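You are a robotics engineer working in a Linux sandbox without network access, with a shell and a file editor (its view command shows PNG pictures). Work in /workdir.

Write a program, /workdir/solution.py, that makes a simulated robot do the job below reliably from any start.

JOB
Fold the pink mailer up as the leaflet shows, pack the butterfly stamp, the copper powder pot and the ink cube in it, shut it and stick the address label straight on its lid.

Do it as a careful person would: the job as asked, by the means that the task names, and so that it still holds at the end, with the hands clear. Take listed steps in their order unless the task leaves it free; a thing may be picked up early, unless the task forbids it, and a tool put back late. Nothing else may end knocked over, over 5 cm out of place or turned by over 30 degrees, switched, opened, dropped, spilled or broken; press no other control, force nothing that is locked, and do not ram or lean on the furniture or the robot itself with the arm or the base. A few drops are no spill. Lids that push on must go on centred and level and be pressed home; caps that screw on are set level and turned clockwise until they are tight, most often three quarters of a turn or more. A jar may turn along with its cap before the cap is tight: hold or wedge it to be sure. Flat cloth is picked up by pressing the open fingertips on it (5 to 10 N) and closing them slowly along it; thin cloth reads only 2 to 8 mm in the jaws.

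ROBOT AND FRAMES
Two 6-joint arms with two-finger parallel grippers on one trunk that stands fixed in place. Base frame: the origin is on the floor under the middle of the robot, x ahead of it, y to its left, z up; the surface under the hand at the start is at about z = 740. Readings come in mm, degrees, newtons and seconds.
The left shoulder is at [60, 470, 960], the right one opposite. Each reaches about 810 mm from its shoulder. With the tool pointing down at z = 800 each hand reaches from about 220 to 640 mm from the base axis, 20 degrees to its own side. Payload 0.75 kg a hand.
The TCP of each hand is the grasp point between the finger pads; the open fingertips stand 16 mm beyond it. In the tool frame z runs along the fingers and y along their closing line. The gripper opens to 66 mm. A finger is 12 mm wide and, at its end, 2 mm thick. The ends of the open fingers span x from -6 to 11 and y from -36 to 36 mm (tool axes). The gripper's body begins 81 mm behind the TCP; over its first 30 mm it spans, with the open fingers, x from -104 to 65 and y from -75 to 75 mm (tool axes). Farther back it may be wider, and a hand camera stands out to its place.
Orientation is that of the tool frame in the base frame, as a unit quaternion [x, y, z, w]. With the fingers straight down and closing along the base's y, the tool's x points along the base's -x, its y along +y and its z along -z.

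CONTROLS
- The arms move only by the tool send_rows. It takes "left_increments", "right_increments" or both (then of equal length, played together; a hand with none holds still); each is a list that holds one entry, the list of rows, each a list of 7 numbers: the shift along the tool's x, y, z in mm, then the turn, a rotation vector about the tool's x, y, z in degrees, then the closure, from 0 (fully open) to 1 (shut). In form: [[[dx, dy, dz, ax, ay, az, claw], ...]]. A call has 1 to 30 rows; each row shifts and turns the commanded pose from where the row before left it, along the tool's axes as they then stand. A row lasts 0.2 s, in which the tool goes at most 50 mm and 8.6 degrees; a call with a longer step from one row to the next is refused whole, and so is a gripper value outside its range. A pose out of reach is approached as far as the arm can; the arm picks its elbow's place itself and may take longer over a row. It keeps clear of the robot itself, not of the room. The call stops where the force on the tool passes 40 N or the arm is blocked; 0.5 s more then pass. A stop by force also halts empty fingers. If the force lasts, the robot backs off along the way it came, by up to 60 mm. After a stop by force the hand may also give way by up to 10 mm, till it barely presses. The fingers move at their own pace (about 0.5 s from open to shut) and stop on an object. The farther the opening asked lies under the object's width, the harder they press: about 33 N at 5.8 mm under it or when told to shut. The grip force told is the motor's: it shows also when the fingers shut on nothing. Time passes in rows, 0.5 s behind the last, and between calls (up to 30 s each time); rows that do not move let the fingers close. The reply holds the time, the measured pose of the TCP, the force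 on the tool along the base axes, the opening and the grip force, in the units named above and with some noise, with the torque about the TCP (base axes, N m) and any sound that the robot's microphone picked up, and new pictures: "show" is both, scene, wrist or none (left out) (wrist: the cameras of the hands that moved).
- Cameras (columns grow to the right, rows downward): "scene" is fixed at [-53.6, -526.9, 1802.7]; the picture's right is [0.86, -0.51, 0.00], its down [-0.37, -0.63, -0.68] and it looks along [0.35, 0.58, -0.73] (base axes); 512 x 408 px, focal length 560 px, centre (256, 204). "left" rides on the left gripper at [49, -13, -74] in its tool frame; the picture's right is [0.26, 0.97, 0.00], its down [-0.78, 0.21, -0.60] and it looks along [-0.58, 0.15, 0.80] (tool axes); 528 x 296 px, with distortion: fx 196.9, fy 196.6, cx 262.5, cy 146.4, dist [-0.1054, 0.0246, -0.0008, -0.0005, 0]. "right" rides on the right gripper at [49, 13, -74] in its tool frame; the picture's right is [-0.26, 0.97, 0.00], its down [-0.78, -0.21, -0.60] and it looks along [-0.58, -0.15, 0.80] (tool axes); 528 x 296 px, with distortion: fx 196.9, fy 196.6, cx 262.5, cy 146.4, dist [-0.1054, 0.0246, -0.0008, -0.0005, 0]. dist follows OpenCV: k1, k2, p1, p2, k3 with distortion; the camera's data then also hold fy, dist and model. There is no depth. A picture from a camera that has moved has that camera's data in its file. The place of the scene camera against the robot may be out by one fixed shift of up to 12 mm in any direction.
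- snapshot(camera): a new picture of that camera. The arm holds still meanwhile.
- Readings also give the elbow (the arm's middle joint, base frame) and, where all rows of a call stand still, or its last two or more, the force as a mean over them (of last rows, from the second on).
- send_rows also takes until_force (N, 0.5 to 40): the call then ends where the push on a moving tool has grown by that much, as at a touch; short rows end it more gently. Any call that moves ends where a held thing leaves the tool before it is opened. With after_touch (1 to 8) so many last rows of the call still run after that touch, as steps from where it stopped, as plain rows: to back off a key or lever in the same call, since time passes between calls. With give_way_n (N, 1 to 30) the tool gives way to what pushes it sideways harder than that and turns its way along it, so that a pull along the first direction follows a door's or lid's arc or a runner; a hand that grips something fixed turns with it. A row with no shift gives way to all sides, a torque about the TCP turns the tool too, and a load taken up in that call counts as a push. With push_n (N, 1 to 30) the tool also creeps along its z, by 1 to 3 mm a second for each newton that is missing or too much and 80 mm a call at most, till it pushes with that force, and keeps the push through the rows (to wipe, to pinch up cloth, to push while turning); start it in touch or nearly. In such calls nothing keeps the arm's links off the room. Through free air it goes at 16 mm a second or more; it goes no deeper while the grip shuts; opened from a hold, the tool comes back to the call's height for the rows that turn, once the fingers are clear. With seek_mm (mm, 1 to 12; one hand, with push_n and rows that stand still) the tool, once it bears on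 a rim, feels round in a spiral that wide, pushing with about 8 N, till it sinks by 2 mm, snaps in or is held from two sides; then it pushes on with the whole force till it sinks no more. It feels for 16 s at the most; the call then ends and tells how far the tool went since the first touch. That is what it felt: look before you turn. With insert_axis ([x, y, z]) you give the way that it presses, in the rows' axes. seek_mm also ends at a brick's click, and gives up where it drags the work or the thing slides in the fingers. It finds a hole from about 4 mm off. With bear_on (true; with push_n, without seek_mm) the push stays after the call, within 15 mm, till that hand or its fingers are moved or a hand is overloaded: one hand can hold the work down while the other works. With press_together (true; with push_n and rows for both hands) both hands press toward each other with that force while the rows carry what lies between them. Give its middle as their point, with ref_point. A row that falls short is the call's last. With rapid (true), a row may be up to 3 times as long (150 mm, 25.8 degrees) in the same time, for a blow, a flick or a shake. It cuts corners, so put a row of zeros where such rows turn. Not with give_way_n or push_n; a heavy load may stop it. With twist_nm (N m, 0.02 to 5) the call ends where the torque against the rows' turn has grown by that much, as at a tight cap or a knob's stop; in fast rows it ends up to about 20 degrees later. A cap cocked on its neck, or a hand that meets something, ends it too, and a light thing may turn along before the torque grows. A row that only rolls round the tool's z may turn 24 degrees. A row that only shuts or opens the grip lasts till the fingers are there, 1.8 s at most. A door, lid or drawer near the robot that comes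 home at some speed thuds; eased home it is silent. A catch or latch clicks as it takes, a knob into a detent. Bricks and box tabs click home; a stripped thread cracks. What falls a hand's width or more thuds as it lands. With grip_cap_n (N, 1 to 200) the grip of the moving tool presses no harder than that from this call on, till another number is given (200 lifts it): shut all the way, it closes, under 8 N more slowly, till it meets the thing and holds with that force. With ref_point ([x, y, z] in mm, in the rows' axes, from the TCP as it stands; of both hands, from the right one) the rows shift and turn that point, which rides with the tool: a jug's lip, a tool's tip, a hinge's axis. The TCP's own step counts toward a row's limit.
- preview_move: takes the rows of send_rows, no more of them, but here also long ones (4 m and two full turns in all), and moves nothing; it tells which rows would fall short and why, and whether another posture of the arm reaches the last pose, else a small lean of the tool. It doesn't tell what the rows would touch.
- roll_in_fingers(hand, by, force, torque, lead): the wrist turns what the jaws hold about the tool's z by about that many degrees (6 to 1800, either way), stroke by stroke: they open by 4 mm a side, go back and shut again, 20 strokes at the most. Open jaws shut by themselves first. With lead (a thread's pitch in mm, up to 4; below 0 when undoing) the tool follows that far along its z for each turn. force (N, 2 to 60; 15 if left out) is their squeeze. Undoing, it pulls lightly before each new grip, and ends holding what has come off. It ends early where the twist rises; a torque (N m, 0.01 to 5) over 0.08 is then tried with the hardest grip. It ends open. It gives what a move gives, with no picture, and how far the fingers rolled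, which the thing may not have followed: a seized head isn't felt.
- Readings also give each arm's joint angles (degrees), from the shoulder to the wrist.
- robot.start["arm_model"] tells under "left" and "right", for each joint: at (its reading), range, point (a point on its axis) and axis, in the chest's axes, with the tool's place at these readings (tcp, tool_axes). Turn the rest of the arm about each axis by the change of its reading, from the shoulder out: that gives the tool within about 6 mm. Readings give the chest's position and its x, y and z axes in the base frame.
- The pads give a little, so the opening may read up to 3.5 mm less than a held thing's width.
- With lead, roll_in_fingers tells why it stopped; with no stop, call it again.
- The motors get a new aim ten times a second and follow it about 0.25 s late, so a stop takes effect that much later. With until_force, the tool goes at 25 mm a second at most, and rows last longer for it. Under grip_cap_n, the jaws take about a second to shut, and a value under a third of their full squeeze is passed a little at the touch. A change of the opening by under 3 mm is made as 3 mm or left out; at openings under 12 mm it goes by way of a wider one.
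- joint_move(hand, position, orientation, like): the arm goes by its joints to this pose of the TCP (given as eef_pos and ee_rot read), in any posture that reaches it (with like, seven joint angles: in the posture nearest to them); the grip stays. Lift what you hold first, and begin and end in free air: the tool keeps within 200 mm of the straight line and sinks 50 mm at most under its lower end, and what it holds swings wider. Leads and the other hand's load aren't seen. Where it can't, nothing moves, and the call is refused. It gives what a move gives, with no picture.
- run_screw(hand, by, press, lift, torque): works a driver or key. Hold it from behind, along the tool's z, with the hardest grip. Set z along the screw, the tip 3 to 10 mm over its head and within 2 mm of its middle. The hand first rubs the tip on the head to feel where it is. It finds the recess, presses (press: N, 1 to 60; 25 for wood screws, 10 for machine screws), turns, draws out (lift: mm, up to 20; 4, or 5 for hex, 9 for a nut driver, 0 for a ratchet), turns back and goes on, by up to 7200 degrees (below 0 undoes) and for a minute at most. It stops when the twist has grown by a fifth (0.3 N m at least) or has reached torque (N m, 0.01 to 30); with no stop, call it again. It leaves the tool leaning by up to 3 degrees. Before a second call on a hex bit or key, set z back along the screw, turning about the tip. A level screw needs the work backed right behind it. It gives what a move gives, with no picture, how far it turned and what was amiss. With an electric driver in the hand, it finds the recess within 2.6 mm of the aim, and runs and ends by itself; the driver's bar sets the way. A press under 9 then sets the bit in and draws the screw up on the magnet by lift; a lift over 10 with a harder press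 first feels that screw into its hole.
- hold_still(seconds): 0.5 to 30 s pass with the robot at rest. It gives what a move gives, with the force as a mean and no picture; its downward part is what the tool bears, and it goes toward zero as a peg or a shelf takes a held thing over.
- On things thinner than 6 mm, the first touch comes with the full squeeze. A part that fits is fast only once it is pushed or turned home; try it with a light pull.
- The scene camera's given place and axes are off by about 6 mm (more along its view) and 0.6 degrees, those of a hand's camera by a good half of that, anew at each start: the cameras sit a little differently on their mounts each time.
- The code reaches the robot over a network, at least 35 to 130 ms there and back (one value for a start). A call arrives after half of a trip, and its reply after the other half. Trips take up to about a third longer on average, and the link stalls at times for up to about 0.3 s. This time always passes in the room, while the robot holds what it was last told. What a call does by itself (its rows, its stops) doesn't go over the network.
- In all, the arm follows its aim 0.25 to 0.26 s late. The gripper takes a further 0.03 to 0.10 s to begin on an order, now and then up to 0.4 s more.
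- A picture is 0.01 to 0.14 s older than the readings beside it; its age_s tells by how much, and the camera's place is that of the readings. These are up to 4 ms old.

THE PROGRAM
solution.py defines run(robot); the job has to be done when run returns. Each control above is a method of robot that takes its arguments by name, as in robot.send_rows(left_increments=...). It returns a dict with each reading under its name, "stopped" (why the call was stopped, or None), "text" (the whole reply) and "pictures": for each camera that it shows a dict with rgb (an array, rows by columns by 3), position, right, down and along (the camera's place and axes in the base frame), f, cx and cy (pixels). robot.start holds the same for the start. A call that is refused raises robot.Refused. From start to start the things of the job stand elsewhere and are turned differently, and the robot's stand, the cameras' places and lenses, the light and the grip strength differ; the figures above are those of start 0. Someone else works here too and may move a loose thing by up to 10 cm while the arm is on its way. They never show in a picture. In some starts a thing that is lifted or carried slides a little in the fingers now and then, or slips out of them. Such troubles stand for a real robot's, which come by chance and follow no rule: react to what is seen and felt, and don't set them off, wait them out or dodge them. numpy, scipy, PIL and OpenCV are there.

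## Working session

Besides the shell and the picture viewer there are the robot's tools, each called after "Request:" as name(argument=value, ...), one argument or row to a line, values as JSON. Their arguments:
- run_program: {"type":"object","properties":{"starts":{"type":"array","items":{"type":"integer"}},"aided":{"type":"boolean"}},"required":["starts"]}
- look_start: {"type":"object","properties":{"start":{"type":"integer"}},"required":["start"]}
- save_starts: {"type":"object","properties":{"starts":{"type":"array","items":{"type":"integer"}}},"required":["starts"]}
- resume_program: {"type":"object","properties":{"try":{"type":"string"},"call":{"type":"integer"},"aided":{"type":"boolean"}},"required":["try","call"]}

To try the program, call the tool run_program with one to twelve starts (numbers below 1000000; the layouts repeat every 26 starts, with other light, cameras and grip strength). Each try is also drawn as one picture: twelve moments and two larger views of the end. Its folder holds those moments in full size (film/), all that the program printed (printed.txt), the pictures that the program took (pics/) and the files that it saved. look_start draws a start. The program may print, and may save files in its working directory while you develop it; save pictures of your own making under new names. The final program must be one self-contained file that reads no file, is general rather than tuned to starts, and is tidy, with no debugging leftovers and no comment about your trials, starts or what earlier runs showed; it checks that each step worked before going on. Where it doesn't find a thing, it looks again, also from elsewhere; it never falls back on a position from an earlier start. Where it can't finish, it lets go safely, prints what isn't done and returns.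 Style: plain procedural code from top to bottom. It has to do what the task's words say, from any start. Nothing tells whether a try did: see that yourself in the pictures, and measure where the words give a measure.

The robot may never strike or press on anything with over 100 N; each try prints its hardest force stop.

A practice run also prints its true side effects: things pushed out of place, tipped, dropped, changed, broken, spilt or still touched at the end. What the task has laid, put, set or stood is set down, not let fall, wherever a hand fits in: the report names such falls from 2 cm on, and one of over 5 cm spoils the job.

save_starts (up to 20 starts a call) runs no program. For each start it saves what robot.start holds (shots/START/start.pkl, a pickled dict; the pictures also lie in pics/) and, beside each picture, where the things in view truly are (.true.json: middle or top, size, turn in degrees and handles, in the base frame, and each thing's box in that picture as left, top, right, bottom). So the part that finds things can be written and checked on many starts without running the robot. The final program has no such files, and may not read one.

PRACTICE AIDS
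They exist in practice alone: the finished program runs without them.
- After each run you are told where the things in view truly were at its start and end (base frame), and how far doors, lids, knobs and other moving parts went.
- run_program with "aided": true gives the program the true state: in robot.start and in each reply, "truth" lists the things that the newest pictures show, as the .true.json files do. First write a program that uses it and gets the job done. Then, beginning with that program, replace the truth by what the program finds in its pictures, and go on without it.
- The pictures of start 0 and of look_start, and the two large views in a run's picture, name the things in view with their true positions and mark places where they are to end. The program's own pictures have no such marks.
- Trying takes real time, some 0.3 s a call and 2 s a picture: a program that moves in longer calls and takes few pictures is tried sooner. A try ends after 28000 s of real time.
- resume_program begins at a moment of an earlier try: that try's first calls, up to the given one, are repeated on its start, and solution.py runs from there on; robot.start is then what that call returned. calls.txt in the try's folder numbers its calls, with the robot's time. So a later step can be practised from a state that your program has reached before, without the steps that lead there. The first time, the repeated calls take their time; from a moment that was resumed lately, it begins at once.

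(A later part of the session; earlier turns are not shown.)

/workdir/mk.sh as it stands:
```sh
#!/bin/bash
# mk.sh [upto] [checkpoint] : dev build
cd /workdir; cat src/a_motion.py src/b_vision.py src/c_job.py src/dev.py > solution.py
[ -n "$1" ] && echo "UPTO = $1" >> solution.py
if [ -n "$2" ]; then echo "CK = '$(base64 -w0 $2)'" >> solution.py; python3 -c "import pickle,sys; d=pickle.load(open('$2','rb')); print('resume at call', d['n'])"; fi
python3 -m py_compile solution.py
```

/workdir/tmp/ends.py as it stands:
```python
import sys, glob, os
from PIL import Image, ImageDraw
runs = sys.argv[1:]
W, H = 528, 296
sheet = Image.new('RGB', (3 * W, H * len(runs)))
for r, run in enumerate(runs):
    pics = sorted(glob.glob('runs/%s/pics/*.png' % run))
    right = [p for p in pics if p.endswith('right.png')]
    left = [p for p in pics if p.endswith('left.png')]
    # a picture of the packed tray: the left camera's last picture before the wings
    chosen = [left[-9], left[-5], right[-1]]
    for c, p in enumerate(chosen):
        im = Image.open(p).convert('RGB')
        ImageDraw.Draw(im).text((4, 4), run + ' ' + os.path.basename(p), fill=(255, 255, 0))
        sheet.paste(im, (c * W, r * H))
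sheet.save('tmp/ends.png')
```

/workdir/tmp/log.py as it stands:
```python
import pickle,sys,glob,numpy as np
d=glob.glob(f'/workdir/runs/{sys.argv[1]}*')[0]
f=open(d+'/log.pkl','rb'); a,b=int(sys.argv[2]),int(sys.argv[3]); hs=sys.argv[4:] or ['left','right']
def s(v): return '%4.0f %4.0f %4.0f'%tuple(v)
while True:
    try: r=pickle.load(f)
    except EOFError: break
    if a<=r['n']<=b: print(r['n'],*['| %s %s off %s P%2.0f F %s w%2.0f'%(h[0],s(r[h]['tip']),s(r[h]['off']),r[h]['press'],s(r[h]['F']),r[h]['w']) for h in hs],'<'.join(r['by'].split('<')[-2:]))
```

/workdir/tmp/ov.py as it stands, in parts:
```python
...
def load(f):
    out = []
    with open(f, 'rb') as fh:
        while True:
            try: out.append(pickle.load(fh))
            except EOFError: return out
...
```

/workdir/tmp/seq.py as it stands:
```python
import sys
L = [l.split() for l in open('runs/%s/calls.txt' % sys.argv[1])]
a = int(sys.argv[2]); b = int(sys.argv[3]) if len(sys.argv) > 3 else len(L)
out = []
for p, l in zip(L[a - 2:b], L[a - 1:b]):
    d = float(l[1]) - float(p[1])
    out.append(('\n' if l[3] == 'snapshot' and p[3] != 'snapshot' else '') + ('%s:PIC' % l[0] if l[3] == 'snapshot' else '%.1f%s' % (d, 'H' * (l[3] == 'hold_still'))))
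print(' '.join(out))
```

Request:
run_program(
  starts=[1066,1049,1050,1051,1052,1055],
)

```text
start 1066: the program ran to its end; ended at 1544 s after 716 calls; force stops 3, the hardest at 40 N; side effects: none; picture: runs/106_start1066/film.png
truly, at the start (base frame, mm): pink mailer middle [328.0, 163.0, 741.0], turned -86.0 degrees; butterfly stamp middle [546.0, 392.0, 752.0], turned 32.0 degrees; pink mailer inside top [332.0, 163.0, 743.0], turned -86.0 degrees; copper powder pot middle [277.0, 418.0, 758.0], turned -10.0 degrees; ink cube middle [353.0, 412.0, 750.0], turned 131.0 degrees; address label middle [466.0, -140.0, 815.0], turned -53.0 degrees; pink mailer right front ear middle [259.0, 51.0, 741.0], turned to -0.0 degrees (shut 90.0, open 0.0); pink mailer right wall top middle [338.0, 18.0, 741.0], turned to -0.0 degrees (shut 90.0, open 0.0); pink mailer right outer wall middle [336.0, 48.0, 741.0], turned to -0.0 degrees (shut 90.0, open 0.0); pink mailer right inner wall middle [340.0, -11.0, 741.0], turned to -0.0 degrees (shut 90.0, open 0.0); pink mailer right back ear middle [412.0, 61.0, 741.0], turned to 0.0 degrees (shut 90.0, open 0.0); pink mailer front wall middle [251.0, 157.0, 741.0], turned to 0.0 degrees (shut 90.0, open 0.0); pink mailer left inner wall middle [316.0, 336.0, 741.0], turned to -0.0 degrees (shut 90.0, open 0.0); pink mailer back wall middle [406.0, 168.0, 741.0], turned to -0.0 degrees (shut 90.0, open 0.0); pink mailer left wall top middle [318.0, 307.0, 741.0], turned to -0.0 degrees (shut 90.0, open 0.0); pink mailer right lid wing middle [490.0, 78.0, 741.0], turned to 0.0 degrees (shut 90.0, open 0.0)
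truly, at the end (base frame, mm): address label middle [383.0, 22.0, 794.0], turned -92.0 degrees; pink mailer left wall top middle [382.0, 130.0, 794.0], turned to 92.2 degrees (shut 90.0, open 0.0); pink mailer left outer wall middle [382.0, 134.0, 768.0], turned to 89.5 degrees (shut 90.0, open 0.0); pink mailer left inner wall middle [382.0, 127.0, 769.0], turned to 87.0 degrees (shut 90.0, open 0.0); pink mailer left lid wing middle [382.0, 121.0, 773.0], turned to 92.6 degrees (shut 90.0, open 0.0); label feeder middle [496.0, -117.0, 777.0], turned -53.0 degrees; pink mailer lid middle [381.0, 45.0, 792.0], turned to 91.5 degrees (shut 90.0, open 0.0); pink mailer right wall top middle [380.0, -40.0, 794.0], turned to 93.0 degrees (shut 90.0, open 0.0); pink mailer front wall middle [329.0, 46.0, 768.0], turned to 89.3 degrees (shut 90.0, open 0.0); pink mailer right outer wall middle [380.0, -43.0, 768.0], turned to 89.5 degrees (shut 90.0, open 0.0); pink mailer right inner wall middle [380.0, -36.0, 768.0], turned to 86.2 degrees (shut 90.0, open 0.0); pink mailer right lid wing middle [381.0, -31.0, 773.0], turned to 93.6 degrees (shut 90.0, open 0.0); pink mailer back wall middle [432.0, 45.0, 768.0], turned to 91.2 degrees (shut 90.0, open 0.0)
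truly, parts that move: pink mailer right front ear turns from 90 (shut) to 0 (open) degrees: -0 at the start, -70.5 to 171.9 on the way, 89.4 at the end; pink mailer right wall top turns from 90 (shut) to 0 (open) degrees: -0 at the start, -0 to 99 on the way, 93 at the end; pink mailer right outer wall turns from 90 (shut) to 0 (open) degrees: -0 at the start, -0.4 to 90.5 on the way, 89.5 at the end; pink mailer right inner wall turns from 90 (shut) to 0 (open) degrees: -0 at the start, -0 to 106.2 on the way, 86.2 at the end; pink mailer right back ear turns from 90 (shut) to 0 (open) degrees: 0 at the start, 0 to 172 on the way, 90.1 at the end; pink mailer front wall turns from 90 (shut) to 0 (open) degrees: 0 at the start, 0 to 159 on the way, 89.3 at the end; pink mailer left inner wall turns from 90 (shut) to 0 (open) degrees: -0 at the start, -0 to 107.6 on the way, 87 at the end; pink mailer back wall turns from 90 (shut) to 0 (open) degrees: -0 at the start, -0 to 91.3 on the way, 91.2 at the end
Trouble while trying to roll the left side over: stopped in row 12 (left hand): the force on the tool passed its limit at 40 N (the readings are from after the stop); the commanded pose is now the measured one
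Trouble while trying to roll the left side over: stopped in row 10 (left hand): the force on the tool passed its limit at 40 N (the readings are from after the stop); the commanded pose is now the measured one
Trouble while trying to roll the left side over: stopped in row 8 (left hand): the force on the tool passed its limit at 40 N (the readings are from after the stop); the commanded pose is now the measured one
Trouble while trying to take the label: the right hand has not got to [ 424. -169.  876.]

start 1049: the program ran to its end; ended at 1407 s after 662 calls; force stops 1, the hardest at 40 N; side effects: none; picture: runs/106_start1049/film.png
truly, at the start (base frame, mm): pink mailer middle [362.0, 10.0, 741.0], turned -125.0 degrees; butterfly stamp middle [284.0, 213.0, 752.0], turned -16.0 degrees; pink mailer inside top [365.0, 8.0, 743.0], turned -125.0 degrees; copper powder pot middle [428.0, 344.0, 758.0], turned 57.0 degrees; ink cube middle [426.0, 271.0, 750.0], turned 23.0 degrees; address label middle [463.0, -254.0, 815.0], turned -120.0 degrees; pink mailer right outer wall middle [296.0, -84.0, 741.0], turned to -0.0 degrees (shut 90.0, open 0.0); pink mailer right back ear middle [363.0, -122.0, 741.0], turned to 0.0 degrees (shut 90.0, open 0.0); pink mailer back wall middle [426.0, -35.0, 741.0], turned to -0.0 degrees (shut 90.0, open 0.0); pink mailer right wall top middle [279.0, -109.0, 741.0], turned to -0.0 degrees (shut 90.0, open 0.0); pink mailer right inner wall middle [262.0, -132.0, 741.0], turned to -0.0 degrees (shut 90.0, open 0.0); pink mailer right front ear middle [237.0, -34.0, 741.0], turned to -0.0 degrees (shut 90.0, open 0.0); pink mailer right lid wing middle [434.0, -157.0, 741.0], turned to 0.0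 degrees (shut 90.0, open 0.0); pink mailer front wall middle [298.0, 55.0, 741.0], turned to 0.0 degrees (shut 90.0, open 0.0); pink mailer lid middle [488.0, -78.0, 741.0], turned to -0.0 degrees (shut 90.0, open 0.0); pink mailer left back ear middle [486.0, 54.0, 741.0], turned to 0.0 degrees (shut 90.0, open 0.0)
truly, at the end (base frame, mm): address label middle [410.0, -26.0, 794.0], turned -92.0 degrees; label feeder middle [496.0, -273.0, 777.0], turned -120.0 degrees; pink mailer right wall top middle [410.0, -88.0, 795.0], turned to 83.0 degrees (shut 90.0, open 0.0); pink mailer left wall top middle [414.0, 82.0, 794.0], turned to 94.9 degrees (shut 90.0, open 0.0); pink mailer right outer wall middle [409.0, -92.0, 768.0], turned to 89.5 degrees (shut 90.0, open 0.0); pink mailer left outer wall middle [414.0, 85.0, 768.0], turned to 89.5 degrees (shut 90.0, open 0.0); pink mailer right inner wall middle [410.0, -84.0, 770.0], turned to 96.2 degrees (shut 90.0, open 0.0); pink mailer left lid wing middle [414.0, 73.0, 773.0], turned to 92.8 degrees (shut 90.0, open 0.0); pink mailer lid middle [412.0, -3.0, 792.0], turned to 91.5 degrees (shut 90.0, open 0.0); pink mailer front wall middle [360.0, -2.0, 768.0], turned to 89.3 degrees (shut 90.0, open 0.0)
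truly, parts that move: pink mailer right outer wall turns from 90 (shut) to 0 (open) degrees: -0 at the start, -0 to 90.5 on the way, 89.5 at the end; pink mailer right back ear turns from 90 (shut) to 0 (open) degrees: 0 at the start, 0 to 172 on the way, 89.4 at the end; pink mailer back wall turns from 90 (shut) to 0 (open) degrees: -0 at the start, -0 to 91.3 on the way, 91.2 at the end; pink mailer right wall top turns from 90 (shut) to 0 (open) degrees: -0 at the start, -0 to 98.7 on the way, 83 at the end; pink mailer right inner wall turns from 90 (shut) to 0 (open) degrees: -0 at the start, -0 to 105.9 on the way, 96.2 at the end; pink mailer right front ear turns from 90 (shut) to 0 (open) degrees: -0 at the start, -37.7 to 171.2 on the way, 89.4 at the end; pink mailer right lid wing turns from 90 (shut) to 0 (open) degrees: 0 at the start, 0 to 172 on the way, 93.5 at the end; pink mailer front wall turns from 90 (shut) to 0 (open) degrees: 0 at the start, 0 to 149.7 on the way, 89.3 at the end

start 1050: the program ran to its end; ended at 1356 s after 646 calls; force stops 0; side effects: none; picture: runs/106_start1050/film.png
truly, at the start (base frame, mm): pink mailer middle [316.0, -63.0, 741.0], turned -88.0 degrees; butterfly stamp middle [586.0, 356.0, 752.0], turned -90.0 degrees; pink mailer inside top [320.0, -63.0, 743.0], turned -88.0 degrees; copper powder pot middle [471.0, 275.0, 758.0], turned -93.0 degrees; ink cube middle [518.0, 415.0, 750.0], turned 48.0 degrees; address label middle [407.0, -310.0, 815.0], turned -114.0 degrees; pink mailer back wall middle [394.0, -60.0, 741.0], turned to -0.0 degrees (shut 90.0, open 0.0); pink mailer right outer wall middle [320.0, -178.0, 741.0], turned to -0.0 degrees (shut 90.0, open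 0.0); pink mailer right back ear middle [397.0, -168.0, 741.0], turned to 0.0 degrees (shut 90.0, open 0.0); pink mailer front wall middle [239.0, -66.0, 741.0], turned to 0.0 degrees (shut 90.0, open 0.0); pink mailer right wall top middle [321.0, -208.0, 741.0], turned to -0.0 degrees (shut 90.0, open 0.0); pink mailer right front ear middle [243.0, -173.0, 741.0], turned to -0.0 degrees (shut 90.0, open 0.0); pink mailer lid middle [471.0, -58.0, 741.0], turned to -0.0 degrees (shut 90.0, open 0.0); pink mailer right inner wall middle [322.0, -237.0, 741.0], turned to -0.0 degrees (shut 90.0, open 0.0); pink mailer right lid wing middle [475.0, -154.0, 741.0], turned to 0.0 degrees (shut 90.0, open 0.0); pink mailer left back ear middle [389.0, 47.0, 741.0], turned to 0.0 degrees (shut 90.0, open 0.0)
truly, at the end (base frame, mm): address label middle [403.0, -12.0, 794.0], turned -88.0 degrees; label feeder middle [442.0, -326.0, 777.0], turned -114.0 degrees; pink mailer left wall top middle [401.0, 93.0, 794.0], turned to 94.8 degrees (shut 90.0, open 0.0); pink mailer right wall top middle [404.0, -78.0, 794.0], turned to 93.3 degrees (shut 90.0, open 0.0); pink mailer left outer wall middle [400.0, 96.0, 768.0], turned to 89.5 degrees (shut 90.0, open 0.0); pink mailer right outer wall middle [404.0, -81.0, 768.0], turned to 89.5 degrees (shut 90.0, open 0.0); pink mailer left lid wing middle [401.0, 83.0, 773.0], turned to 93.5 degrees (shut 90.0, open 0.0); pink mailer right inner wall middle [404.0, -74.0, 768.0], turned to 86.0 degrees (shut 90.0, open 0.0); pink mailer lid middle [403.0, 8.0, 792.0], turned to 91.5 degrees (shut 90.0, open 0.0); pink mailer front wall middle [350.0, 6.0, 768.0], turned to 89.3 degrees (shut 90.0, open 0.0)
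truly, parts that move: pink mailer back wall turns from 90 (shut) to 0 (open) degrees: -0 at the start, -0 to 91.3 on the way, 91.2 at the end; pink mailer right outer wall turns from 90 (shut) to 0 (open) degrees: -0 at the start, -0 to 90.5 on the way, 89.5 at the end; pink mailer right back ear turns from 90 (shut) to 0 (open) degrees: 0 at the start, 0 to 172 on the way, 89.4 at the end; pink mailer front wall turns from 90 (shut) to 0 (open) degrees: 0 at the start, 0 to 160.6 on the way, 89.3 at the end; pink mailer right wall top turns from 90 (shut) to 0 (open) degrees: -0 at the start, -0 to 99 on the way, 93.3 at the end; pink mailer right front ear turns from 90 (shut) to 0 (open) degrees: -0 at the start, -76.4 to 168.6 on the way, 89.4 at the end; pink mailer lid turns from 90 (shut) to 0 (open) degrees: -0 at the start, -0.5 to 91.5 on the way, 91.5 at the end; pink mailer right inner wall turns from 90 (shut) to 0 (open) degrees: -0 at the start, -0 to 105.5 on the way, 86 at the end

start 1051: the program ran to its end; ended at 1338 s after 632 calls; force stops 1, the hardest at 40 N; side effects: none; picture: runs/106_start1051/film.png
truly, at the start (base frame, mm): pink mailer middle [346.0, -3.0, 741.0], turned -83.0 degrees; butterfly stamp middle [357.0, 435.0, 752.0], turned -20.0 degrees; pink mailer inside top [350.0, -3.0, 743.0], turned -83.0 degrees; copper powder pot middle [487.0, 204.0, 758.0], turned 89.0 degrees; ink cube middle [504.0, 374.0, 750.0], turned -10.0 degrees; address label middle [486.0, -287.0, 815.0], turned -86.0 degrees; pink mailer right outer wall middle [359.0, -117.0, 741.0], turned to -0.0 degrees (shut 90.0, open 0.0); pink mailer right wall top middle [362.0, -147.0, 741.0], turned to -0.0 degrees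 (shut 90.0, open 0.0); pink mailer right front ear middle [282.0, -119.0, 741.0], turned to -0.0 degrees (shut 90.0, open 0.0); pink mailer right back ear middle [434.0, -101.0, 741.0], turned to 0.0 degrees (shut 90.0, open 0.0); pink mailer front wall middle [268.0, -12.0, 741.0], turned to 0.0 degrees (shut 90.0, open 0.0); pink mailer back wall middle [423.0, 6.0, 741.0], turned to -0.0 degrees (shut 90.0, open 0.0); pink mailer right inner wall middle [365.0, -176.0, 741.0], turned to -0.0 degrees (shut 90.0, open 0.0); pink mailer right lid wing middle [511.0, -81.0, 741.0], turned to 0.0 degrees (shut 90.0, open 0.0); pink mailer lid middle [499.0, 14.0, 741.0], turned to -0.0 degrees (shut 90.0, open 0.0); pink mailer left outer wall middle [332.0, 111.0, 741.0], turned to -0.0 degrees (shut 90.0, open 0.0)
truly, at the end (base frame, mm): address label middle [414.0, -19.0, 794.0], turned -92.0 degrees; label feeder middle [524.0, -285.0, 777.0], turned -86.0 degrees; pink mailer left wall top middle [420.0, 91.0, 794.0], turned to 94.5 degrees (shut 90.0, open 0.0); pink mailer right wall top middle [413.0, -79.0, 794.0], turned to 93.1 degrees (shut 90.0, open 0.0); pink mailer left outer wall middle [420.0, 94.0, 768.0], turned to 89.5 degrees (shut 90.0, open 0.0); pink mailer right outer wall middle [413.0, -83.0, 768.0], turned to 89.5 degrees (shut 90.0, open 0.0); pink mailer left lid wing middle [421.0, 82.0, 773.0], turned to 92.2 degrees (shut 90.0, open 0.0); pink mailer right inner wall middle [413.0, -76.0, 768.0], turned to 86.1 degrees (shut 90.0, open 0.0); pink mailer front wall middle [365.0, 8.0, 768.0], turned to 89.3 degrees (shut 90.0, open 0.0); pink mailer lid middle [417.0, 6.0, 792.0], turned to 91.5 degrees (shut 90.0, open 0.0)
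truly, parts that move: pink mailer right outer wall turns from 90 (shut) to 0 (open) degrees: -0 at the start, -0 to 90.5 on the way, 89.5 at the end; pink mailer right wall top turns from 90 (shut) to 0 (open) degrees: -0 at the start, -0 to 99.3 on the way, 93.1 at the end; pink mailer right front ear turns from 90 (shut) to 0 (open) degrees: -0 at the start, -70.4 to 171.8 on the way, 89.4 at the end; pink mailer right back ear turns from 90 (shut) to 0 (open) degrees: 0 at the start, 0 to 172 on the way, 89.4 at the end; pink mailer front wall turns from 90 (shut) to 0 (open) degrees: 0 at the start, 0 to 159 on the way, 89.3 at the end; pink mailer back wall turns from 90 (shut) to 0 (open) degrees: -0 at the start, -0 to 91.3 on the way, 91.2 at the end; pink mailer right inner wall turns from 90 (shut) to 0 (open) degrees: -0 at the start, -0 to 106.3 on the way, 86.1 at the end; pink mailer right lid wing turns from 90 (shut) to 0 (open) degrees: 0 at the start, 0 to 172 on the way, 92.8 at the end

start 1052: the program ran to its end; ended at 1406 s after 656 calls; force stops 0; side effects: none; picture: runs/106_start1052/film.png
truly, at the start (base frame, mm): pink mailer middle [393.0, -30.0, 741.0], turned -83.0 degrees; butterfly stamp middle [516.0, 293.0, 752.0], turned -97.0 degrees; pink mailer inside top [397.0, -29.0, 743.0], turned -83.0 degrees; copper powder pot middle [411.0, 291.0, 758.0], turned -75.0 degrees; ink cube middle [626.0, 372.0, 750.0], turned 13.0 degrees; address label middle [594.0, -343.0, 815.0], turned -129.0 degrees; pink mailer front wall middle [316.0, -40.0, 741.0], turned to 0.0 degrees (shut 90.0, open 0.0); pink mailer right front ear middle [331.0, -146.0, 741.0], turned to -0.0 degrees (shut 90.0, open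 0.0); pink mailer left inner wall middle [370.0, 143.0, 741.0], turned to -0.0 degrees (shut 90.0, open 0.0); pink mailer left wall top middle [374.0, 114.0, 741.0], turned to -0.0 degrees (shut 90.0, open 0.0); pink mailer left front ear middle [303.0, 67.0, 741.0], turned to -0.0 degrees (shut 90.0, open 0.0); pink mailer left outer wall middle [378.0, 85.0, 741.0], turned to -0.0 degrees (shut 90.0, open 0.0); pink mailer right outer wall middle [408.0, -144.0, 741.0], turned to -0.0 degrees (shut 90.0, open 0.0); pink mailer right wall top middle [411.0, -173.0, 741.0], turned to -0.0 degrees (shut 90.0, open 0.0); pink mailer right inner wall middle [415.0, -202.0, 741.0], turned to -0.0 degrees (shut 90.0, open 0.0); pink mailer left back ear middle [455.0, 87.0, 741.0], turned to 0.0 degrees (shut 90.0, open 0.0)
truly, at the end (base frame, mm): address label middle [406.0, -9.0, 794.0], turned -90.0 degrees; pink mailer left wall top middle [402.0, 96.0, 794.0], turned to 94.9 degrees (shut 90.0, open 0.0); pink mailer left outer wall middle [401.0, 99.0, 768.0], turned to 89.5 degrees (shut 90.0, open 0.0); label feeder middle [624.0, -367.0, 777.0], turned -129.0 degrees; pink mailer right wall top middle [402.0, -75.0, 795.0], turned to 82.5 degrees (shut 90.0, open 0.0); pink mailer left lid wing middle [402.0, 86.0, 773.0], turned to 93.8 degrees (shut 90.0, open 0.0); pink mailer right outer wall middle [402.0, -78.0, 768.0], turned to 89.5 degrees (shut 90.0, open 0.0); pink mailer right inner wall middle [402.0, -71.0, 770.0], turned to 96.7 degrees (shut 90.0, open 0.0); pink mailer lid middle [402.0, 11.0, 792.0], turned to 91.5 degrees (shut 90.0, open 0.0); pink mailer front wall middle [350.0, 10.0, 768.0], turned to 89.3 degrees (shut 90.0, open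 0.0)
truly, parts that move: pink mailer front wall turns from 90 (shut) to 0 (open) degrees: 0 at the start, 0 to 159.7 on the way, 89.3 at the end; pink mailer right front ear turns from 90 (shut) to 0 (open) degrees: -0 at the start, -72.9 to 171 on the way, 89.4 at the end; pink mailer left inner wall turns from 90 (shut) to 0 (open) degrees: -0 at the start, -0 to 105.7 on the way, 84.3 at the end; pink mailer left wall top turns from 90 (shut) to 0 (open) degrees: -0 at the start, -0 to 99.1 on the way, 94.9 at the end; pink mailer left front ear turns from 90 (shut) to 0 (open) degrees: -0 at the start, -72.9 to 168.4 on the way, 89.4 at the end; pink mailer left outer wall turns from 90 (shut) to 0 (open) degrees: -0 at the start, -0 to 90.5 on the way, 89.5 at the end; pink mailer right outer wall turns from 90 (shut) to 0 (open) degrees: -0 at the start, -0 to 90.5 on the way, 89.5 at the end; pink mailer right wall top turns from 90 (shut) to 0 (open) degrees: -0 at the start, -0 to 99 on the way, 82.5 at the end

start 1055: the program ran to its end; ended at 1527 s after 696 calls; force stops 0; side effects: none; picture: runs/106_start1055/film.png
truly, at the start (base frame, mm): pink mailer middle [421.0, 45.0, 741.0], turned 79.0 degrees; butterfly stamp middle [502.0, 406.0, 752.0], turned -88.0 degrees; pink mailer inside top [417.0, 45.0, 743.0], turned 79.0 degrees; copper powder pot middle [574.0, 299.0, 758.0], turned -32.0 degrees; ink cube middle [477.0, 340.0, 750.0], turned 164.0 degrees; address label middle [346.0, -294.0, 815.0], turned -66.0 degrees; pink mailer left back ear middle [326.0, -46.0, 741.0], turned to 0.0 degrees (shut 90.0, open 0.0); pink mailer left lid wing middle [251.0, -20.0, 741.0], turned to 0.0 degrees (shut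 90.0, open 0.0); pink mailer left outer wall middle [399.0, -68.0, 741.0], turned to -0.0 degrees (shut 90.0, open 0.0); pink mailer left wall top middle [394.0, -98.0, 741.0], turned to -0.0 degrees (shut 90.0, open 0.0); pink mailer lid middle [270.0, 74.0, 741.0], turned to -0.0 degrees (shut 90.0, open 0.0); pink mailer back wall middle [344.0, 59.0, 741.0], turned to -0.0 degrees (shut 90.0, open 0.0); pink mailer left inner wall middle [388.0, -126.0, 741.0], turned to 0.0 degrees (shut 90.0, open 0.0); pink mailer tuck flap middle [198.0, 88.0, 741.0], turned to -0.0 degrees (shut 90.0, open 0.0); pink mailer left front ear middle [476.0, -75.0, 741.0], turned to -0.0 degrees (shut 90.0, open 0.0); label feeder middle [380.0, -279.0, 777.0], turned -66.0 degrees
truly, at the end (base frame, mm): address label middle [397.0, -11.0, 794.0], turned -90.0 degrees; label feeder middle [380.0, -279.0, 777.0], turned -66.0 degrees; pink mailer left wall top middle [400.0, 92.0, 794.0], turned to 94.7 degrees (shut 90.0, open 0.0); pink mailer right wall top middle [397.0, -78.0, 795.0], turned to 82.6 degrees (shut 90.0, open 0.0); pink mailer left outer wall middle [400.0, 96.0, 768.0], turned to 89.5 degrees (shut 90.0, open 0.0); pink mailer left inner wall middle [400.0, 88.0, 768.0], turned to 84.5 degrees (shut 90.0, open 0.0); pink mailer right outer wall middle [397.0, -82.0, 768.0], turned to 89.5 degrees (shut 90.0, open 0.0); pink mailer left lid wing middle [401.0, 83.0, 773.0], turned to 92.4 degrees (shut 90.0, open 0.0); pink mailer right inner wall middle [397.0, -74.0, 770.0], turned to 96.6 degrees (shut 90.0, open 0.0); pink mailer lid middle [399.0, 7.0, 792.0], turned to 91.5 degrees (shut 90.0, open 0.0); pink mailer front wall middle [347.0, 8.0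, 768.0], turned to 89.3 degrees (shut 90.0, open 0.0)
truly, parts that move: pink mailer left back ear turns from 90 (shut) to 0 (open) degrees: 0 at the start, 0 to 172 on the way, 89.4 at the end; pink mailer left lid wing turns from 90 (shut) to 0 (open) degrees: 0 at the start, 0 to 172 on the way, 92.4 at the end; pink mailer left outer wall turns from 90 (shut) to 0 (open) degrees: -0 at the start, -0 to 90.5 on the way, 89.5 at the end; pink mailer left wall top turns from 90 (shut) to 0 (open) degrees: -0 at the start, -0 to 99.3 on the way, 94.7 at the end; pink mailer lid turns from 90 (shut) to 0 (open) degrees: -0 at the start, -1.3 to 91.5 on the way, 91.5 at the end; pink mailer back wall turns from 90 (shut) to 0 (open) degrees: -0 at the start, -0 to 91.3 on the way, 91.2 at the end; pink mailer left inner wall turns from 90 (shut) to 0 (open) degrees: 0 at the start, 0 to 106.9 on the way, 84.5 at the end; pink mailer tuck flap turns from 90 (shut) to 0 (open) degrees: -0 at the start, -0 to 121.8 on the way, 88 at the end
```

```bash
cd /workdir && python3 tmp/ends.py 106_start1066 106_start1049 106_start1050 106_start1051 106_start1052 106_start1055; python3 tmp/seq.py 106_start1066 330 470; echo; python3 tmp/seq.py 106_start1066 660; ls runs/106_start1066/pics/*.png | xargs -n1 basename | tr '\n' ' '
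```

```text
2.2 1.1 1.0 2.3 1.6 3.6 1.1 3.6 
338:PIC 2.9 1.2 1.0 2.3 5.6 1.0 
345:PIC 346:PIC 4.3 1.1 1.1 2.1 1.2 1.6 6.3 4.4 2.5 
356:PIC 2.2 3.7 2.7 1.1 1.1 1.8 1.6 5.7 1.5 3.8 2.0 2.5 5.3 4.2 
371:PIC 372:PIC 4.6 2.5 1.0 4.9 3.1 3.3 1.1 1.5 1.2 2.6 2.6 4.3 
385:PIC 386:PIC 4.8 2.4 1.1 1.1 4.9 3.1 1.1 1.0 1.3 2.0 2.1 4.5 
399:PIC 400:PIC 4.7 2.7 1.0 1.1 4.8 2.8 2.2 1.0 1.1 1.2 2.1 2.0 4.3 
414:PIC 415:PIC 4.7 2.5 1.0 4.9 3.2 3.9 1.3 0.9 2.6 1.1 1.1 1.6 1.6 2.5 1.2 2.3 1.0 1.3 1.0 2.1 1.6 3.6 1.3 4.3 
440:PIC 6.3 1.2 1.3 2.2 2.1 1.0 4.3 
448:PIC 449:PIC 5.7 1.2 1.1 1.0 3.1 1.3 1.0 1.1 
458:PIC 1.4 1.2 2.1 2.0 2.1 3.1 1.0 1.1 1.0 
468:PIC 5.5 2.1

660:PIC 661:PIC 662:PIC 3.8 1.1 2.0 2.1 1.2H 1.0 1.3 2.0 3.7 
672:PIC 673:PIC 674:PIC 675:PIC 4.8 2.3 1.2 1.0 
680:PIC 2.1 1.3 2.2 2.2 1.3 5.6 1.7 
688:PIC 4.7 1.2 1.1 1.0 1.1 1.0 5.6 4.0 2.1 2.2 4.3 1.2 3.4 2.9 3.8 5.1 4.6 4.0 5.1 4.7 3.9 5.1 3.8 3.9 3.5 
714:PIC 2.2 4.1
000_left.png 000_right.png 000_scene.png 007_left.png 008_right.png 009_left.png 010_right.png 016_left.png 018_left.png 022_left.png 025_left.png 029_left.png 032_left.png 037_right.png 040_right.png 042_right.png 045_right.png 049_right.png 052_right.png 060_left.png 062_left.png 065_left.png 067_left.png 071_left.png 074_left.png 081_right.png 083_right.png 086_right.png 088_right.png 094_left.png 095_right.png 111_left.png 113_right.png 122_left.png 134_left.png 145_right.png 159_right.png 168_left.png 184_left.png 193_left.png 208_left.png 209_left.png 221_right.png 243_right.png 251_right.png 268_right.png 276_right.png 278_right.png 288_right.png 299_left.png 301_left.png 312_left.png 315_left.png 316_right.png 333_left.png 334_right.png 342_right.png 359_right.png 362_right.png 388_right.png 395_left.png 396_right.png 407_left.png 423_left.png 424_left.png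 438_left.png 439_left.png 452_left.png 453_left.png 468_left.png 469_left.png 495_left.png 503_left.png 504_right.png 514_left.png 524_right.png 538_left.png 540_right.png 542_left.png 543_right.png 551_left.png 563_right.png 577_left.png 579_right.png 582_left.png 583_right.png 591_left.png 603_right.png 615_left.png 617_right.png 620_left.png 621_right.png 646_right.png 668_left.png 669_right.png 670_left.png 671_right.png 696_left.png 697_right.png 703_right.png 721_left.png 722_right.png 723_left.png 724_right.png 734_left.png 735_right.png 736_left.png 737_right.png 742_right.png 750_right.png 777_right.png 
```

View /workdir/tmp/ends.png

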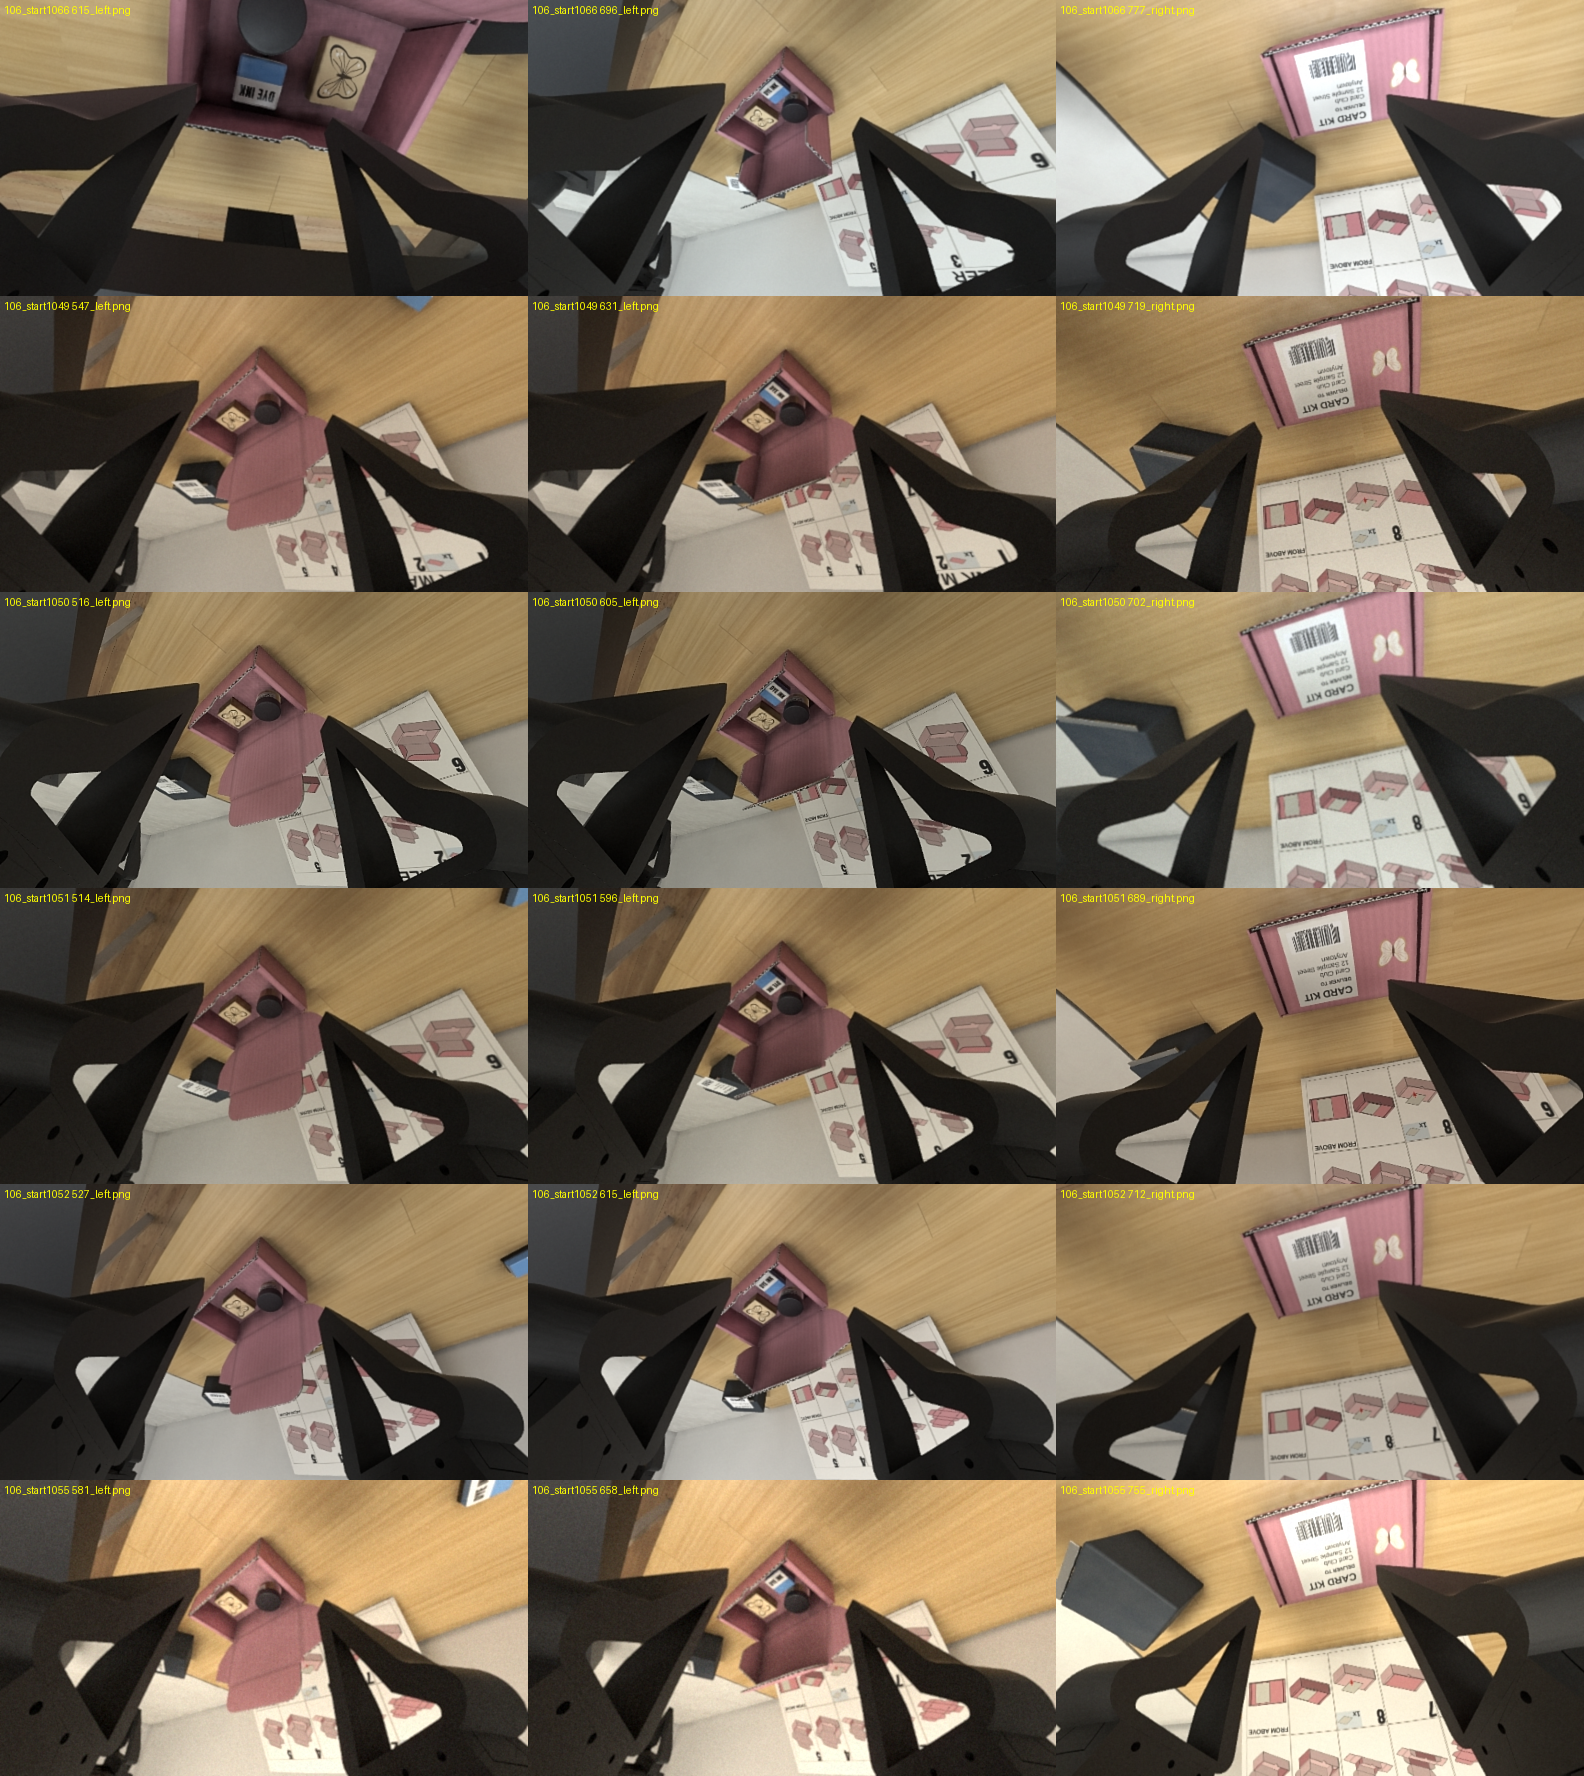

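```bash
cd /workdir; ./mk.sh 27
```

```text
(no output)
```

Request:
run_program(
  starts=[1066,0],
  aided=true,
)

```text
start 1066: the program ran to its end; ended at 1420 s after 687 calls; force stops 0; side effects: none; picture: runs/107_start1066/film.png
truly, at the start (base frame, mm): pink mailer middle [328.0, 163.0, 741.0], turned -86.0 degrees; butterfly stamp middle [546.0, 392.0, 752.0], turned 32.0 degrees; pink mailer inside top [332.0, 163.0, 743.0], turned -86.0 degrees; copper powder pot middle [277.0, 418.0, 758.0], turned -10.0 degrees; ink cube middle [353.0, 412.0, 750.0], turned 131.0 degrees; address label middle [466.0, -140.0, 815.0], turned -53.0 degrees; pink mailer right front ear middle [259.0, 51.0, 741.0], turned to -0.0 degrees (shut 90.0, open 0.0); pink mailer right wall top middle [338.0, 18.0, 741.0], turned to -0.0 degrees (shut 90.0, open 0.0); pink mailer right outer wall middle [336.0, 48.0, 741.0], turned to -0.0 degrees (shut 90.0, open 0.0); pink mailer right inner wall middle [340.0, -11.0, 741.0], turned to -0.0 degrees (shut 90.0, open 0.0); pink mailer right back ear middle [412.0, 61.0, 741.0], turned to 0.0 degrees (shut 90.0, open 0.0); pink mailer front wall middle [251.0, 157.0, 741.0], turned to 0.0 degrees (shut 90.0, open 0.0); pink mailer left inner wall middle [316.0, 336.0, 741.0], turned to -0.0 degrees (shut 90.0, open 0.0); pink mailer back wall middle [406.0, 168.0, 741.0], turned to -0.0 degrees (shut 90.0, open 0.0); pink mailer left wall top middle [318.0, 307.0, 741.0], turned to -0.0 degrees (shut 90.0, open 0.0); pink mailer right lid wing middle [490.0, 78.0, 741.0], turned to 0.0 degrees (shut 90.0, open 0.0)
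truly, at the end (base frame, mm): address label middle [388.0, 23.0, 794.0], turned -93.0 degrees; pink mailer left wall top middle [393.0, 130.0, 794.0], turned to 94.8 degrees (shut 90.0, open 0.0); pink mailer left outer wall middle [393.0, 133.0, 768.0], turned to 89.5 degrees (shut 90.0, open 0.0); pink mailer left inner wall middle [392.0, 126.0, 768.0], turned to 84.4 degrees (shut 90.0, open 0.0); pink mailer left lid wing middle [393.0, 120.0, 773.0], turned to 94.8 degrees (shut 90.0, open 0.0); label feeder middle [496.0, -117.0, 777.0], turned -53.0 degrees; pink mailer lid middle [390.0, 44.0, 792.0], turned to 91.5 degrees (shut 90.0, open 0.0); pink mailer right wall top middle [387.0, -41.0, 794.0], turned to 92.1 degrees (shut 90.0, open 0.0); pink mailer front wall middle [338.0, 46.0, 768.0], turned to 89.3 degrees (shut 90.0, open 0.0); pink mailer right outer wall middle [387.0, -44.0, 768.0], turned to 89.5 degrees (shut 90.0, open 0.0); pink mailer right inner wall middle [387.0, -37.0, 769.0], turned to 87.2 degrees (shut 90.0, open 0.0); pink mailer right lid wing middle [388.0, -32.0, 773.0], turned to 93.2 degrees (shut 90.0, open 0.0); pink mailer back wall middle [441.0, 43.0, 768.0], turned to 91.2 degrees (shut 90.0, open 0.0)
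truly, parts that move: pink mailer right front ear turns from 90 (shut) to 0 (open) degrees: -0 at the start, -74.5 to 165.3 on the way, 89.4 at the end; pink mailer right wall top turns from 90 (shut) to 0 (open) degrees: -0 at the start, -0 to 99 on the way, 92.1 at the end; pink mailer right outer wall turns from 90 (shut) to 0 (open) degrees: -0 at the start, -0 to 90.5 on the way, 89.5 at the end; pink mailer right inner wall turns from 90 (shut) to 0 (open) degrees: -0 at the start, -0 to 106.2 on the way, 87.2 at the end; pink mailer right back ear turns from 90 (shut) to 0 (open) degrees: 0 at the start, 0 to 172 on the way, 89.4 at the end; pink mailer front wall turns from 90 (shut) to 0 (open) degrees: 0 at the start, 0 to 160.1 on the way, 89.3 at the end; pink mailer left inner wall turns from 90 (shut) to 0 (open) degrees: -0 at the start, -0 to 106.9 on the way, 84.4 at the end; pink mailer back wall turns from 90 (shut) to 0 (open) degrees: -0 at the start, -0.1 to 91.2 on the way, 91.2 at the end
ended after step 27, call 687, 1566 s real

start 0: the program ran to its end; ended at 1380 s after 702 calls; force stops 0; side effects: none; picture: runs/107_start0/film.png
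truly, at the start (base frame, mm): pink mailer middle [328.0, 163.0, 741.0], turned -86.0 degrees; butterfly stamp middle [546.0, 392.0, 752.0], turned 32.0 degrees; pink mailer inside top [332.0, 163.0, 743.0], turned -86.0 degrees; copper powder pot middle [277.0, 418.0, 758.0], turned -10.0 degrees; ink cube middle [353.0, 412.0, 750.0], turned 131.0 degrees; address label middle [466.0, -140.0, 815.0], turned -53.0 degrees; pink mailer left inner wall middle [316.0, 336.0, 741.0], turned to -0.0 degrees (shut 90.0, open 0.0); pink mailer left wall top middle [318.0, 307.0, 741.0], turned to -0.0 degrees (shut 90.0, open 0.0); pink mailer left back ear middle [397.0, 275.0, 741.0], turned to 0.0 degrees (shut 90.0, open 0.0); pink mailer left outer wall middle [320.0, 278.0, 741.0], turned to -0.0 degrees (shut 90.0, open 0.0); pink mailer right inner wall middle [340.0, -11.0, 741.0], turned to -0.0 degrees (shut 90.0, open 0.0); pink mailer right wall top middle [338.0, 18.0, 741.0], turned to -0.0 degrees (shut 90.0, open 0.0); pink mailer right front ear middle [259.0, 51.0, 741.0], turned to -0.0 degrees (shut 90.0, open 0.0); pink mailer right outer wall middle [336.0, 48.0, 741.0], turned to -0.0 degrees (shut 90.0, open 0.0); pink mailer left lid wing middle [476.0, 270.0, 741.0], turned to 0.0 degrees (shut 90.0, open 0.0); pink mailer left front ear middle [244.0, 265.0, 741.0], turned to -0.0 degrees (shut 90.0, open 0.0)
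truly, at the end (base frame, mm): address label middle [393.0, 29.0, 794.0], turned -91.0 degrees; pink mailer left wall top middle [387.0, 136.0, 794.0], turned to 94.8 degrees (shut 90.0, open 0.0); pink mailer left outer wall middle [387.0, 139.0, 768.0], turned to 89.5 degrees (shut 90.0, open 0.0); pink mailer left inner wall middle [387.0, 132.0, 768.0], turned to 84.4 degrees (shut 90.0, open 0.0); pink mailer left lid wing middle [388.0, 126.0, 773.0], turned to 93.1 degrees (shut 90.0, open 0.0); label feeder middle [496.0, -117.0, 777.0], turned -53.0 degrees; pink mailer lid middle [389.0, 51.0, 792.0], turned to 91.5 degrees (shut 90.0, open 0.0); pink mailer front wall middle [337.0, 50.0, 768.0], turned to 89.3 degrees (shut 90.0, open 0.0); pink mailer right wall top middle [390.0, -35.0, 795.0], turned to 89.9 degrees (shut 90.0, open 0.0); pink mailer back wall middle [440.0, 51.0, 768.0], turned to 91.2 degrees (shut 90.0, open 0.0); pink mailer right outer wall middle [390.0, -38.0, 768.0], turned to 89.5 degrees (shut 90.0, open 0.0); pink mailer right inner wall middle [390.0, -31.0, 769.0], turned to 89.3 degrees (shut 90.0, open 0.0); pink mailer right lid wing middle [391.0, -23.0, 773.0], turned to 101.5 degrees (shut 90.0, open 0.0)
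truly, parts that move: pink mailer left inner wall turns from 90 (shut) to 0 (open) degrees: -0 at the start, -0 to 108.4 on the way, 84.4 at the end; pink mailer left wall top turns from 90 (shut) to 0 (open) degrees: -0 at the start, -0 to 99.2 on the way, 94.8 at the end; pink mailer left back ear turns from 90 (shut) to 0 (open) degrees: 0 at the start, 0 to 172 on the way, 89.4 at the end; pink mailer left outer wall turns from 90 (shut) to 0 (open) degrees: -0 at the start, -0 to 90.5 on the way, 89.5 at the end; pink mailer right inner wall turns from 90 (shut) to 0 (open) degrees: -0 at the start, -0 to 106.3 on the way, 89.3 at the end; pink mailer right wall top turns from 90 (shut) to 0 (open) degrees: -0 at the start, -0 to 98.9 on the way, 89.9 at the end; pink mailer right front ear turns from 90 (shut) to 0 (open) degrees: -0 at the start, -51 to 172 on the way, 89.4 at the end; pink mailer right outer wall turns from 90 (shut) to 0 (open) degrees: -0 at the start, -0 to 90.5 on the way, 89.5 at the end
Trouble while trying to take the label: the right hand has not got to [ 423. -169.  876.]
step 26 (take the label) took 2 tries
ended after step 27, call 702, 1529 s real
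```

```bash
cd /workdir && grep -n -A14 "== 26" runs/107_start0/notes.txt | cut -c1-260; N=$(grep "== 26" runs/107_start0/notes.txt | awk '{print $1}'); python3 tmp/log.py 107_start0 $N $((N+22)) right; python3 - <<EOF
import pickle, numpy as np
f=open('runs/107_start0/log.pkl','rb')
while True:
    try: r=pickle.load(f)
    except EOFError: break
    if $N<=r['n']<=$N+24: print(r['n'], np.degrees(r['right']['q']).round(), np.degrees(r['right']['aim']).round())
EOF
```

```text
143: 645 == 26 take the label
144- 647 [388.  56. -89.] Ltop=95 Rtop=90 Lwing=93 Lout=90 Lin=84 Rout=90 Rwing=102 Rin=89 lid=91 F=89 tuck=88 B=91 | moved [0. 0. 0.] err [-1.  1. -0.]  | take_label:2077
145- 658 [388.  56. -89.] Rtop=90 Ltop=95 Rout=90 Rwing=102 Rin=89 Lwing=93 Lout=90 Lin=84 lid=91 F=89 tuck=88 B=91 | moved [-0. -0. -0.] err [-1.   1.  -0.1]  | 
146- 660 [388.  56. -89.] Rtop=90 Ltop=95 Rout=90 Rwing=102 Rin=89 Lwing=93 Lout=90 Lin=84 lid=91 F=89 tuck=88 B=91 | moved [-0. -0. -0.] err [-1.   1.  -0.1]  | take_label:2077
147- 664 match label 110 0.77 [ 469. -135.  815.] 307 err [1. 1. 0.] 0 tilt 0 in box [193.  76.  75.] 36.3
148- 668 TEXT ['stopped in row 5 (right hand): the held thing left the tool; the commanded pose is now the measured one']
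149- 673 match label 16 0.46 [ 477. -130.  815.] 37 err [ 43.  31. -42.] 89 tilt 44 in box [187.  84.  75.] 126.3
150- 673 == 27 stick the label on
151- 700 match label 110 0.69 [393.  32. 796.] 270 err [-1. -0.  2.] 0 tilt 3 in box [24.  4. 56.] -1.6
648 | r  210    9  179 off  -16  -22    9 P 0 F    1    0    5 w40 descend<take_label:2081
649 | r  210    8  174 off  -16  -22   38 P 0 F   -1    2    3 w40 descend<take_label:2081
650 | r  216   -3  154 off   -9  -33   18 P 0 F    0    2    4 w40 descend<take_label:2081
651 | r  209   11  171 off  -17  -19   35 P 0 F   -0   -2   -6 w40 descend<take_label:2081
652 | r  208   12  172 off  -17  -19   36 P 0 F   -1   -1   -6 w40 descend<take_label:2081
653 | r  211   20  179 off    3    8    7 P 0 F   -6    7   -2 w40 
654 | r  211   20  180 off    3    8    8 P 0 F   -6    7   -3 w64 
655 | r  234   -5  200 off    5    5    1 P 0 F   -6    6   -2 w64 
656 | r  155  -67  200 off    6   16   -0 P 0 F    8   -5   -2 w64 
661 | r  229   33  172 off    3    2    2 P 0 F   -1    1    5 w40 descend<take_label:2081
662 | r  223   30  139 off   -2   -0    3 P 0 F   -1    2    5 w40 descend<take_label:2081
663 | r  226   31  136 off    1    0    0 P 0 F   -2    1    4 w40 descend<take_label:2081
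665 | r  222   37  103 off   -0    1    3 P 0 F    4   -4    4 w40 descend<take_label:2085
666 | r  222   36   79 off   -0   -0   -0 P 0 F   -2    3    4 w40 descend<take_label:2085
667 | r  207   59   77 off    1    1   -2 P 0 F    4   -6    4 w40 glide<take_label:2086
648 [ 44.   3. 127.  20.   1. -94.] [  43.    6.  130.   16.  -11. -106.]
649 [ 44.   4. 128.  17.   0. -92.] [ 43.  12. 132.   8. -18. -98.]
650 [ 45.   5. 129.   7.   0. -81.] [ 43.  12. 132.   8. -18. -98.]
651 [ 44.   5. 127.   2.   0. -77.] [ 43.  12. 132.   8. -18. -98.]
652 [ 44.   5. 127.   1.   0. -77.] [ 43.  12. 132.   8. -18. -98.]
653 [ 44.   5. 127.   9.  -2. -89.] [ 44.   5. 127.   1.   0. -77.]
654 [ 44.   5. 127.  11.  -2. -91.] [ 44.   5. 127.   1.   0. -77.]
655 [ 43.  -4. 132.  -0.   2. -80.] [ 44.  -4. 131.  -3.   5. -72.]
656 [56. 11. 99. -6. 54. -5.] [57. 11. 98. -3. 56. -3.]
661 [  43.    6.  131.   14.  -11. -107.] [  43.    6.  130.   16.  -11. -106.]
662 [ 43.  11. 132.   8. -18. -98.] [ 43.  12. 132.   8. -18. -98.]
663 [ 43.  12. 132.   8. -18. -98.] [ 43.  12. 132.   8. -18. -98.]
665 [ 43.  19. 131.   4. -24. -94.] [ 43.  19. 131.   4. -24. -94.]
666 [ 43.  23. 131.   3. -28. -93.] [ 43.  23. 131.   3. -28. -93.]
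667 [ 42.  26. 125.   2. -25. -93.] [ 42.  26. 125.   3. -25. -94.]
668 [ 43.  25. 126.   3. -26. -94.] [ 43.  25. 127.   3. -26. -93.]
669 [ 43.  25. 127.   3. -26. -93.] [ 43.  25. 127.   3. -26. -93.]
```

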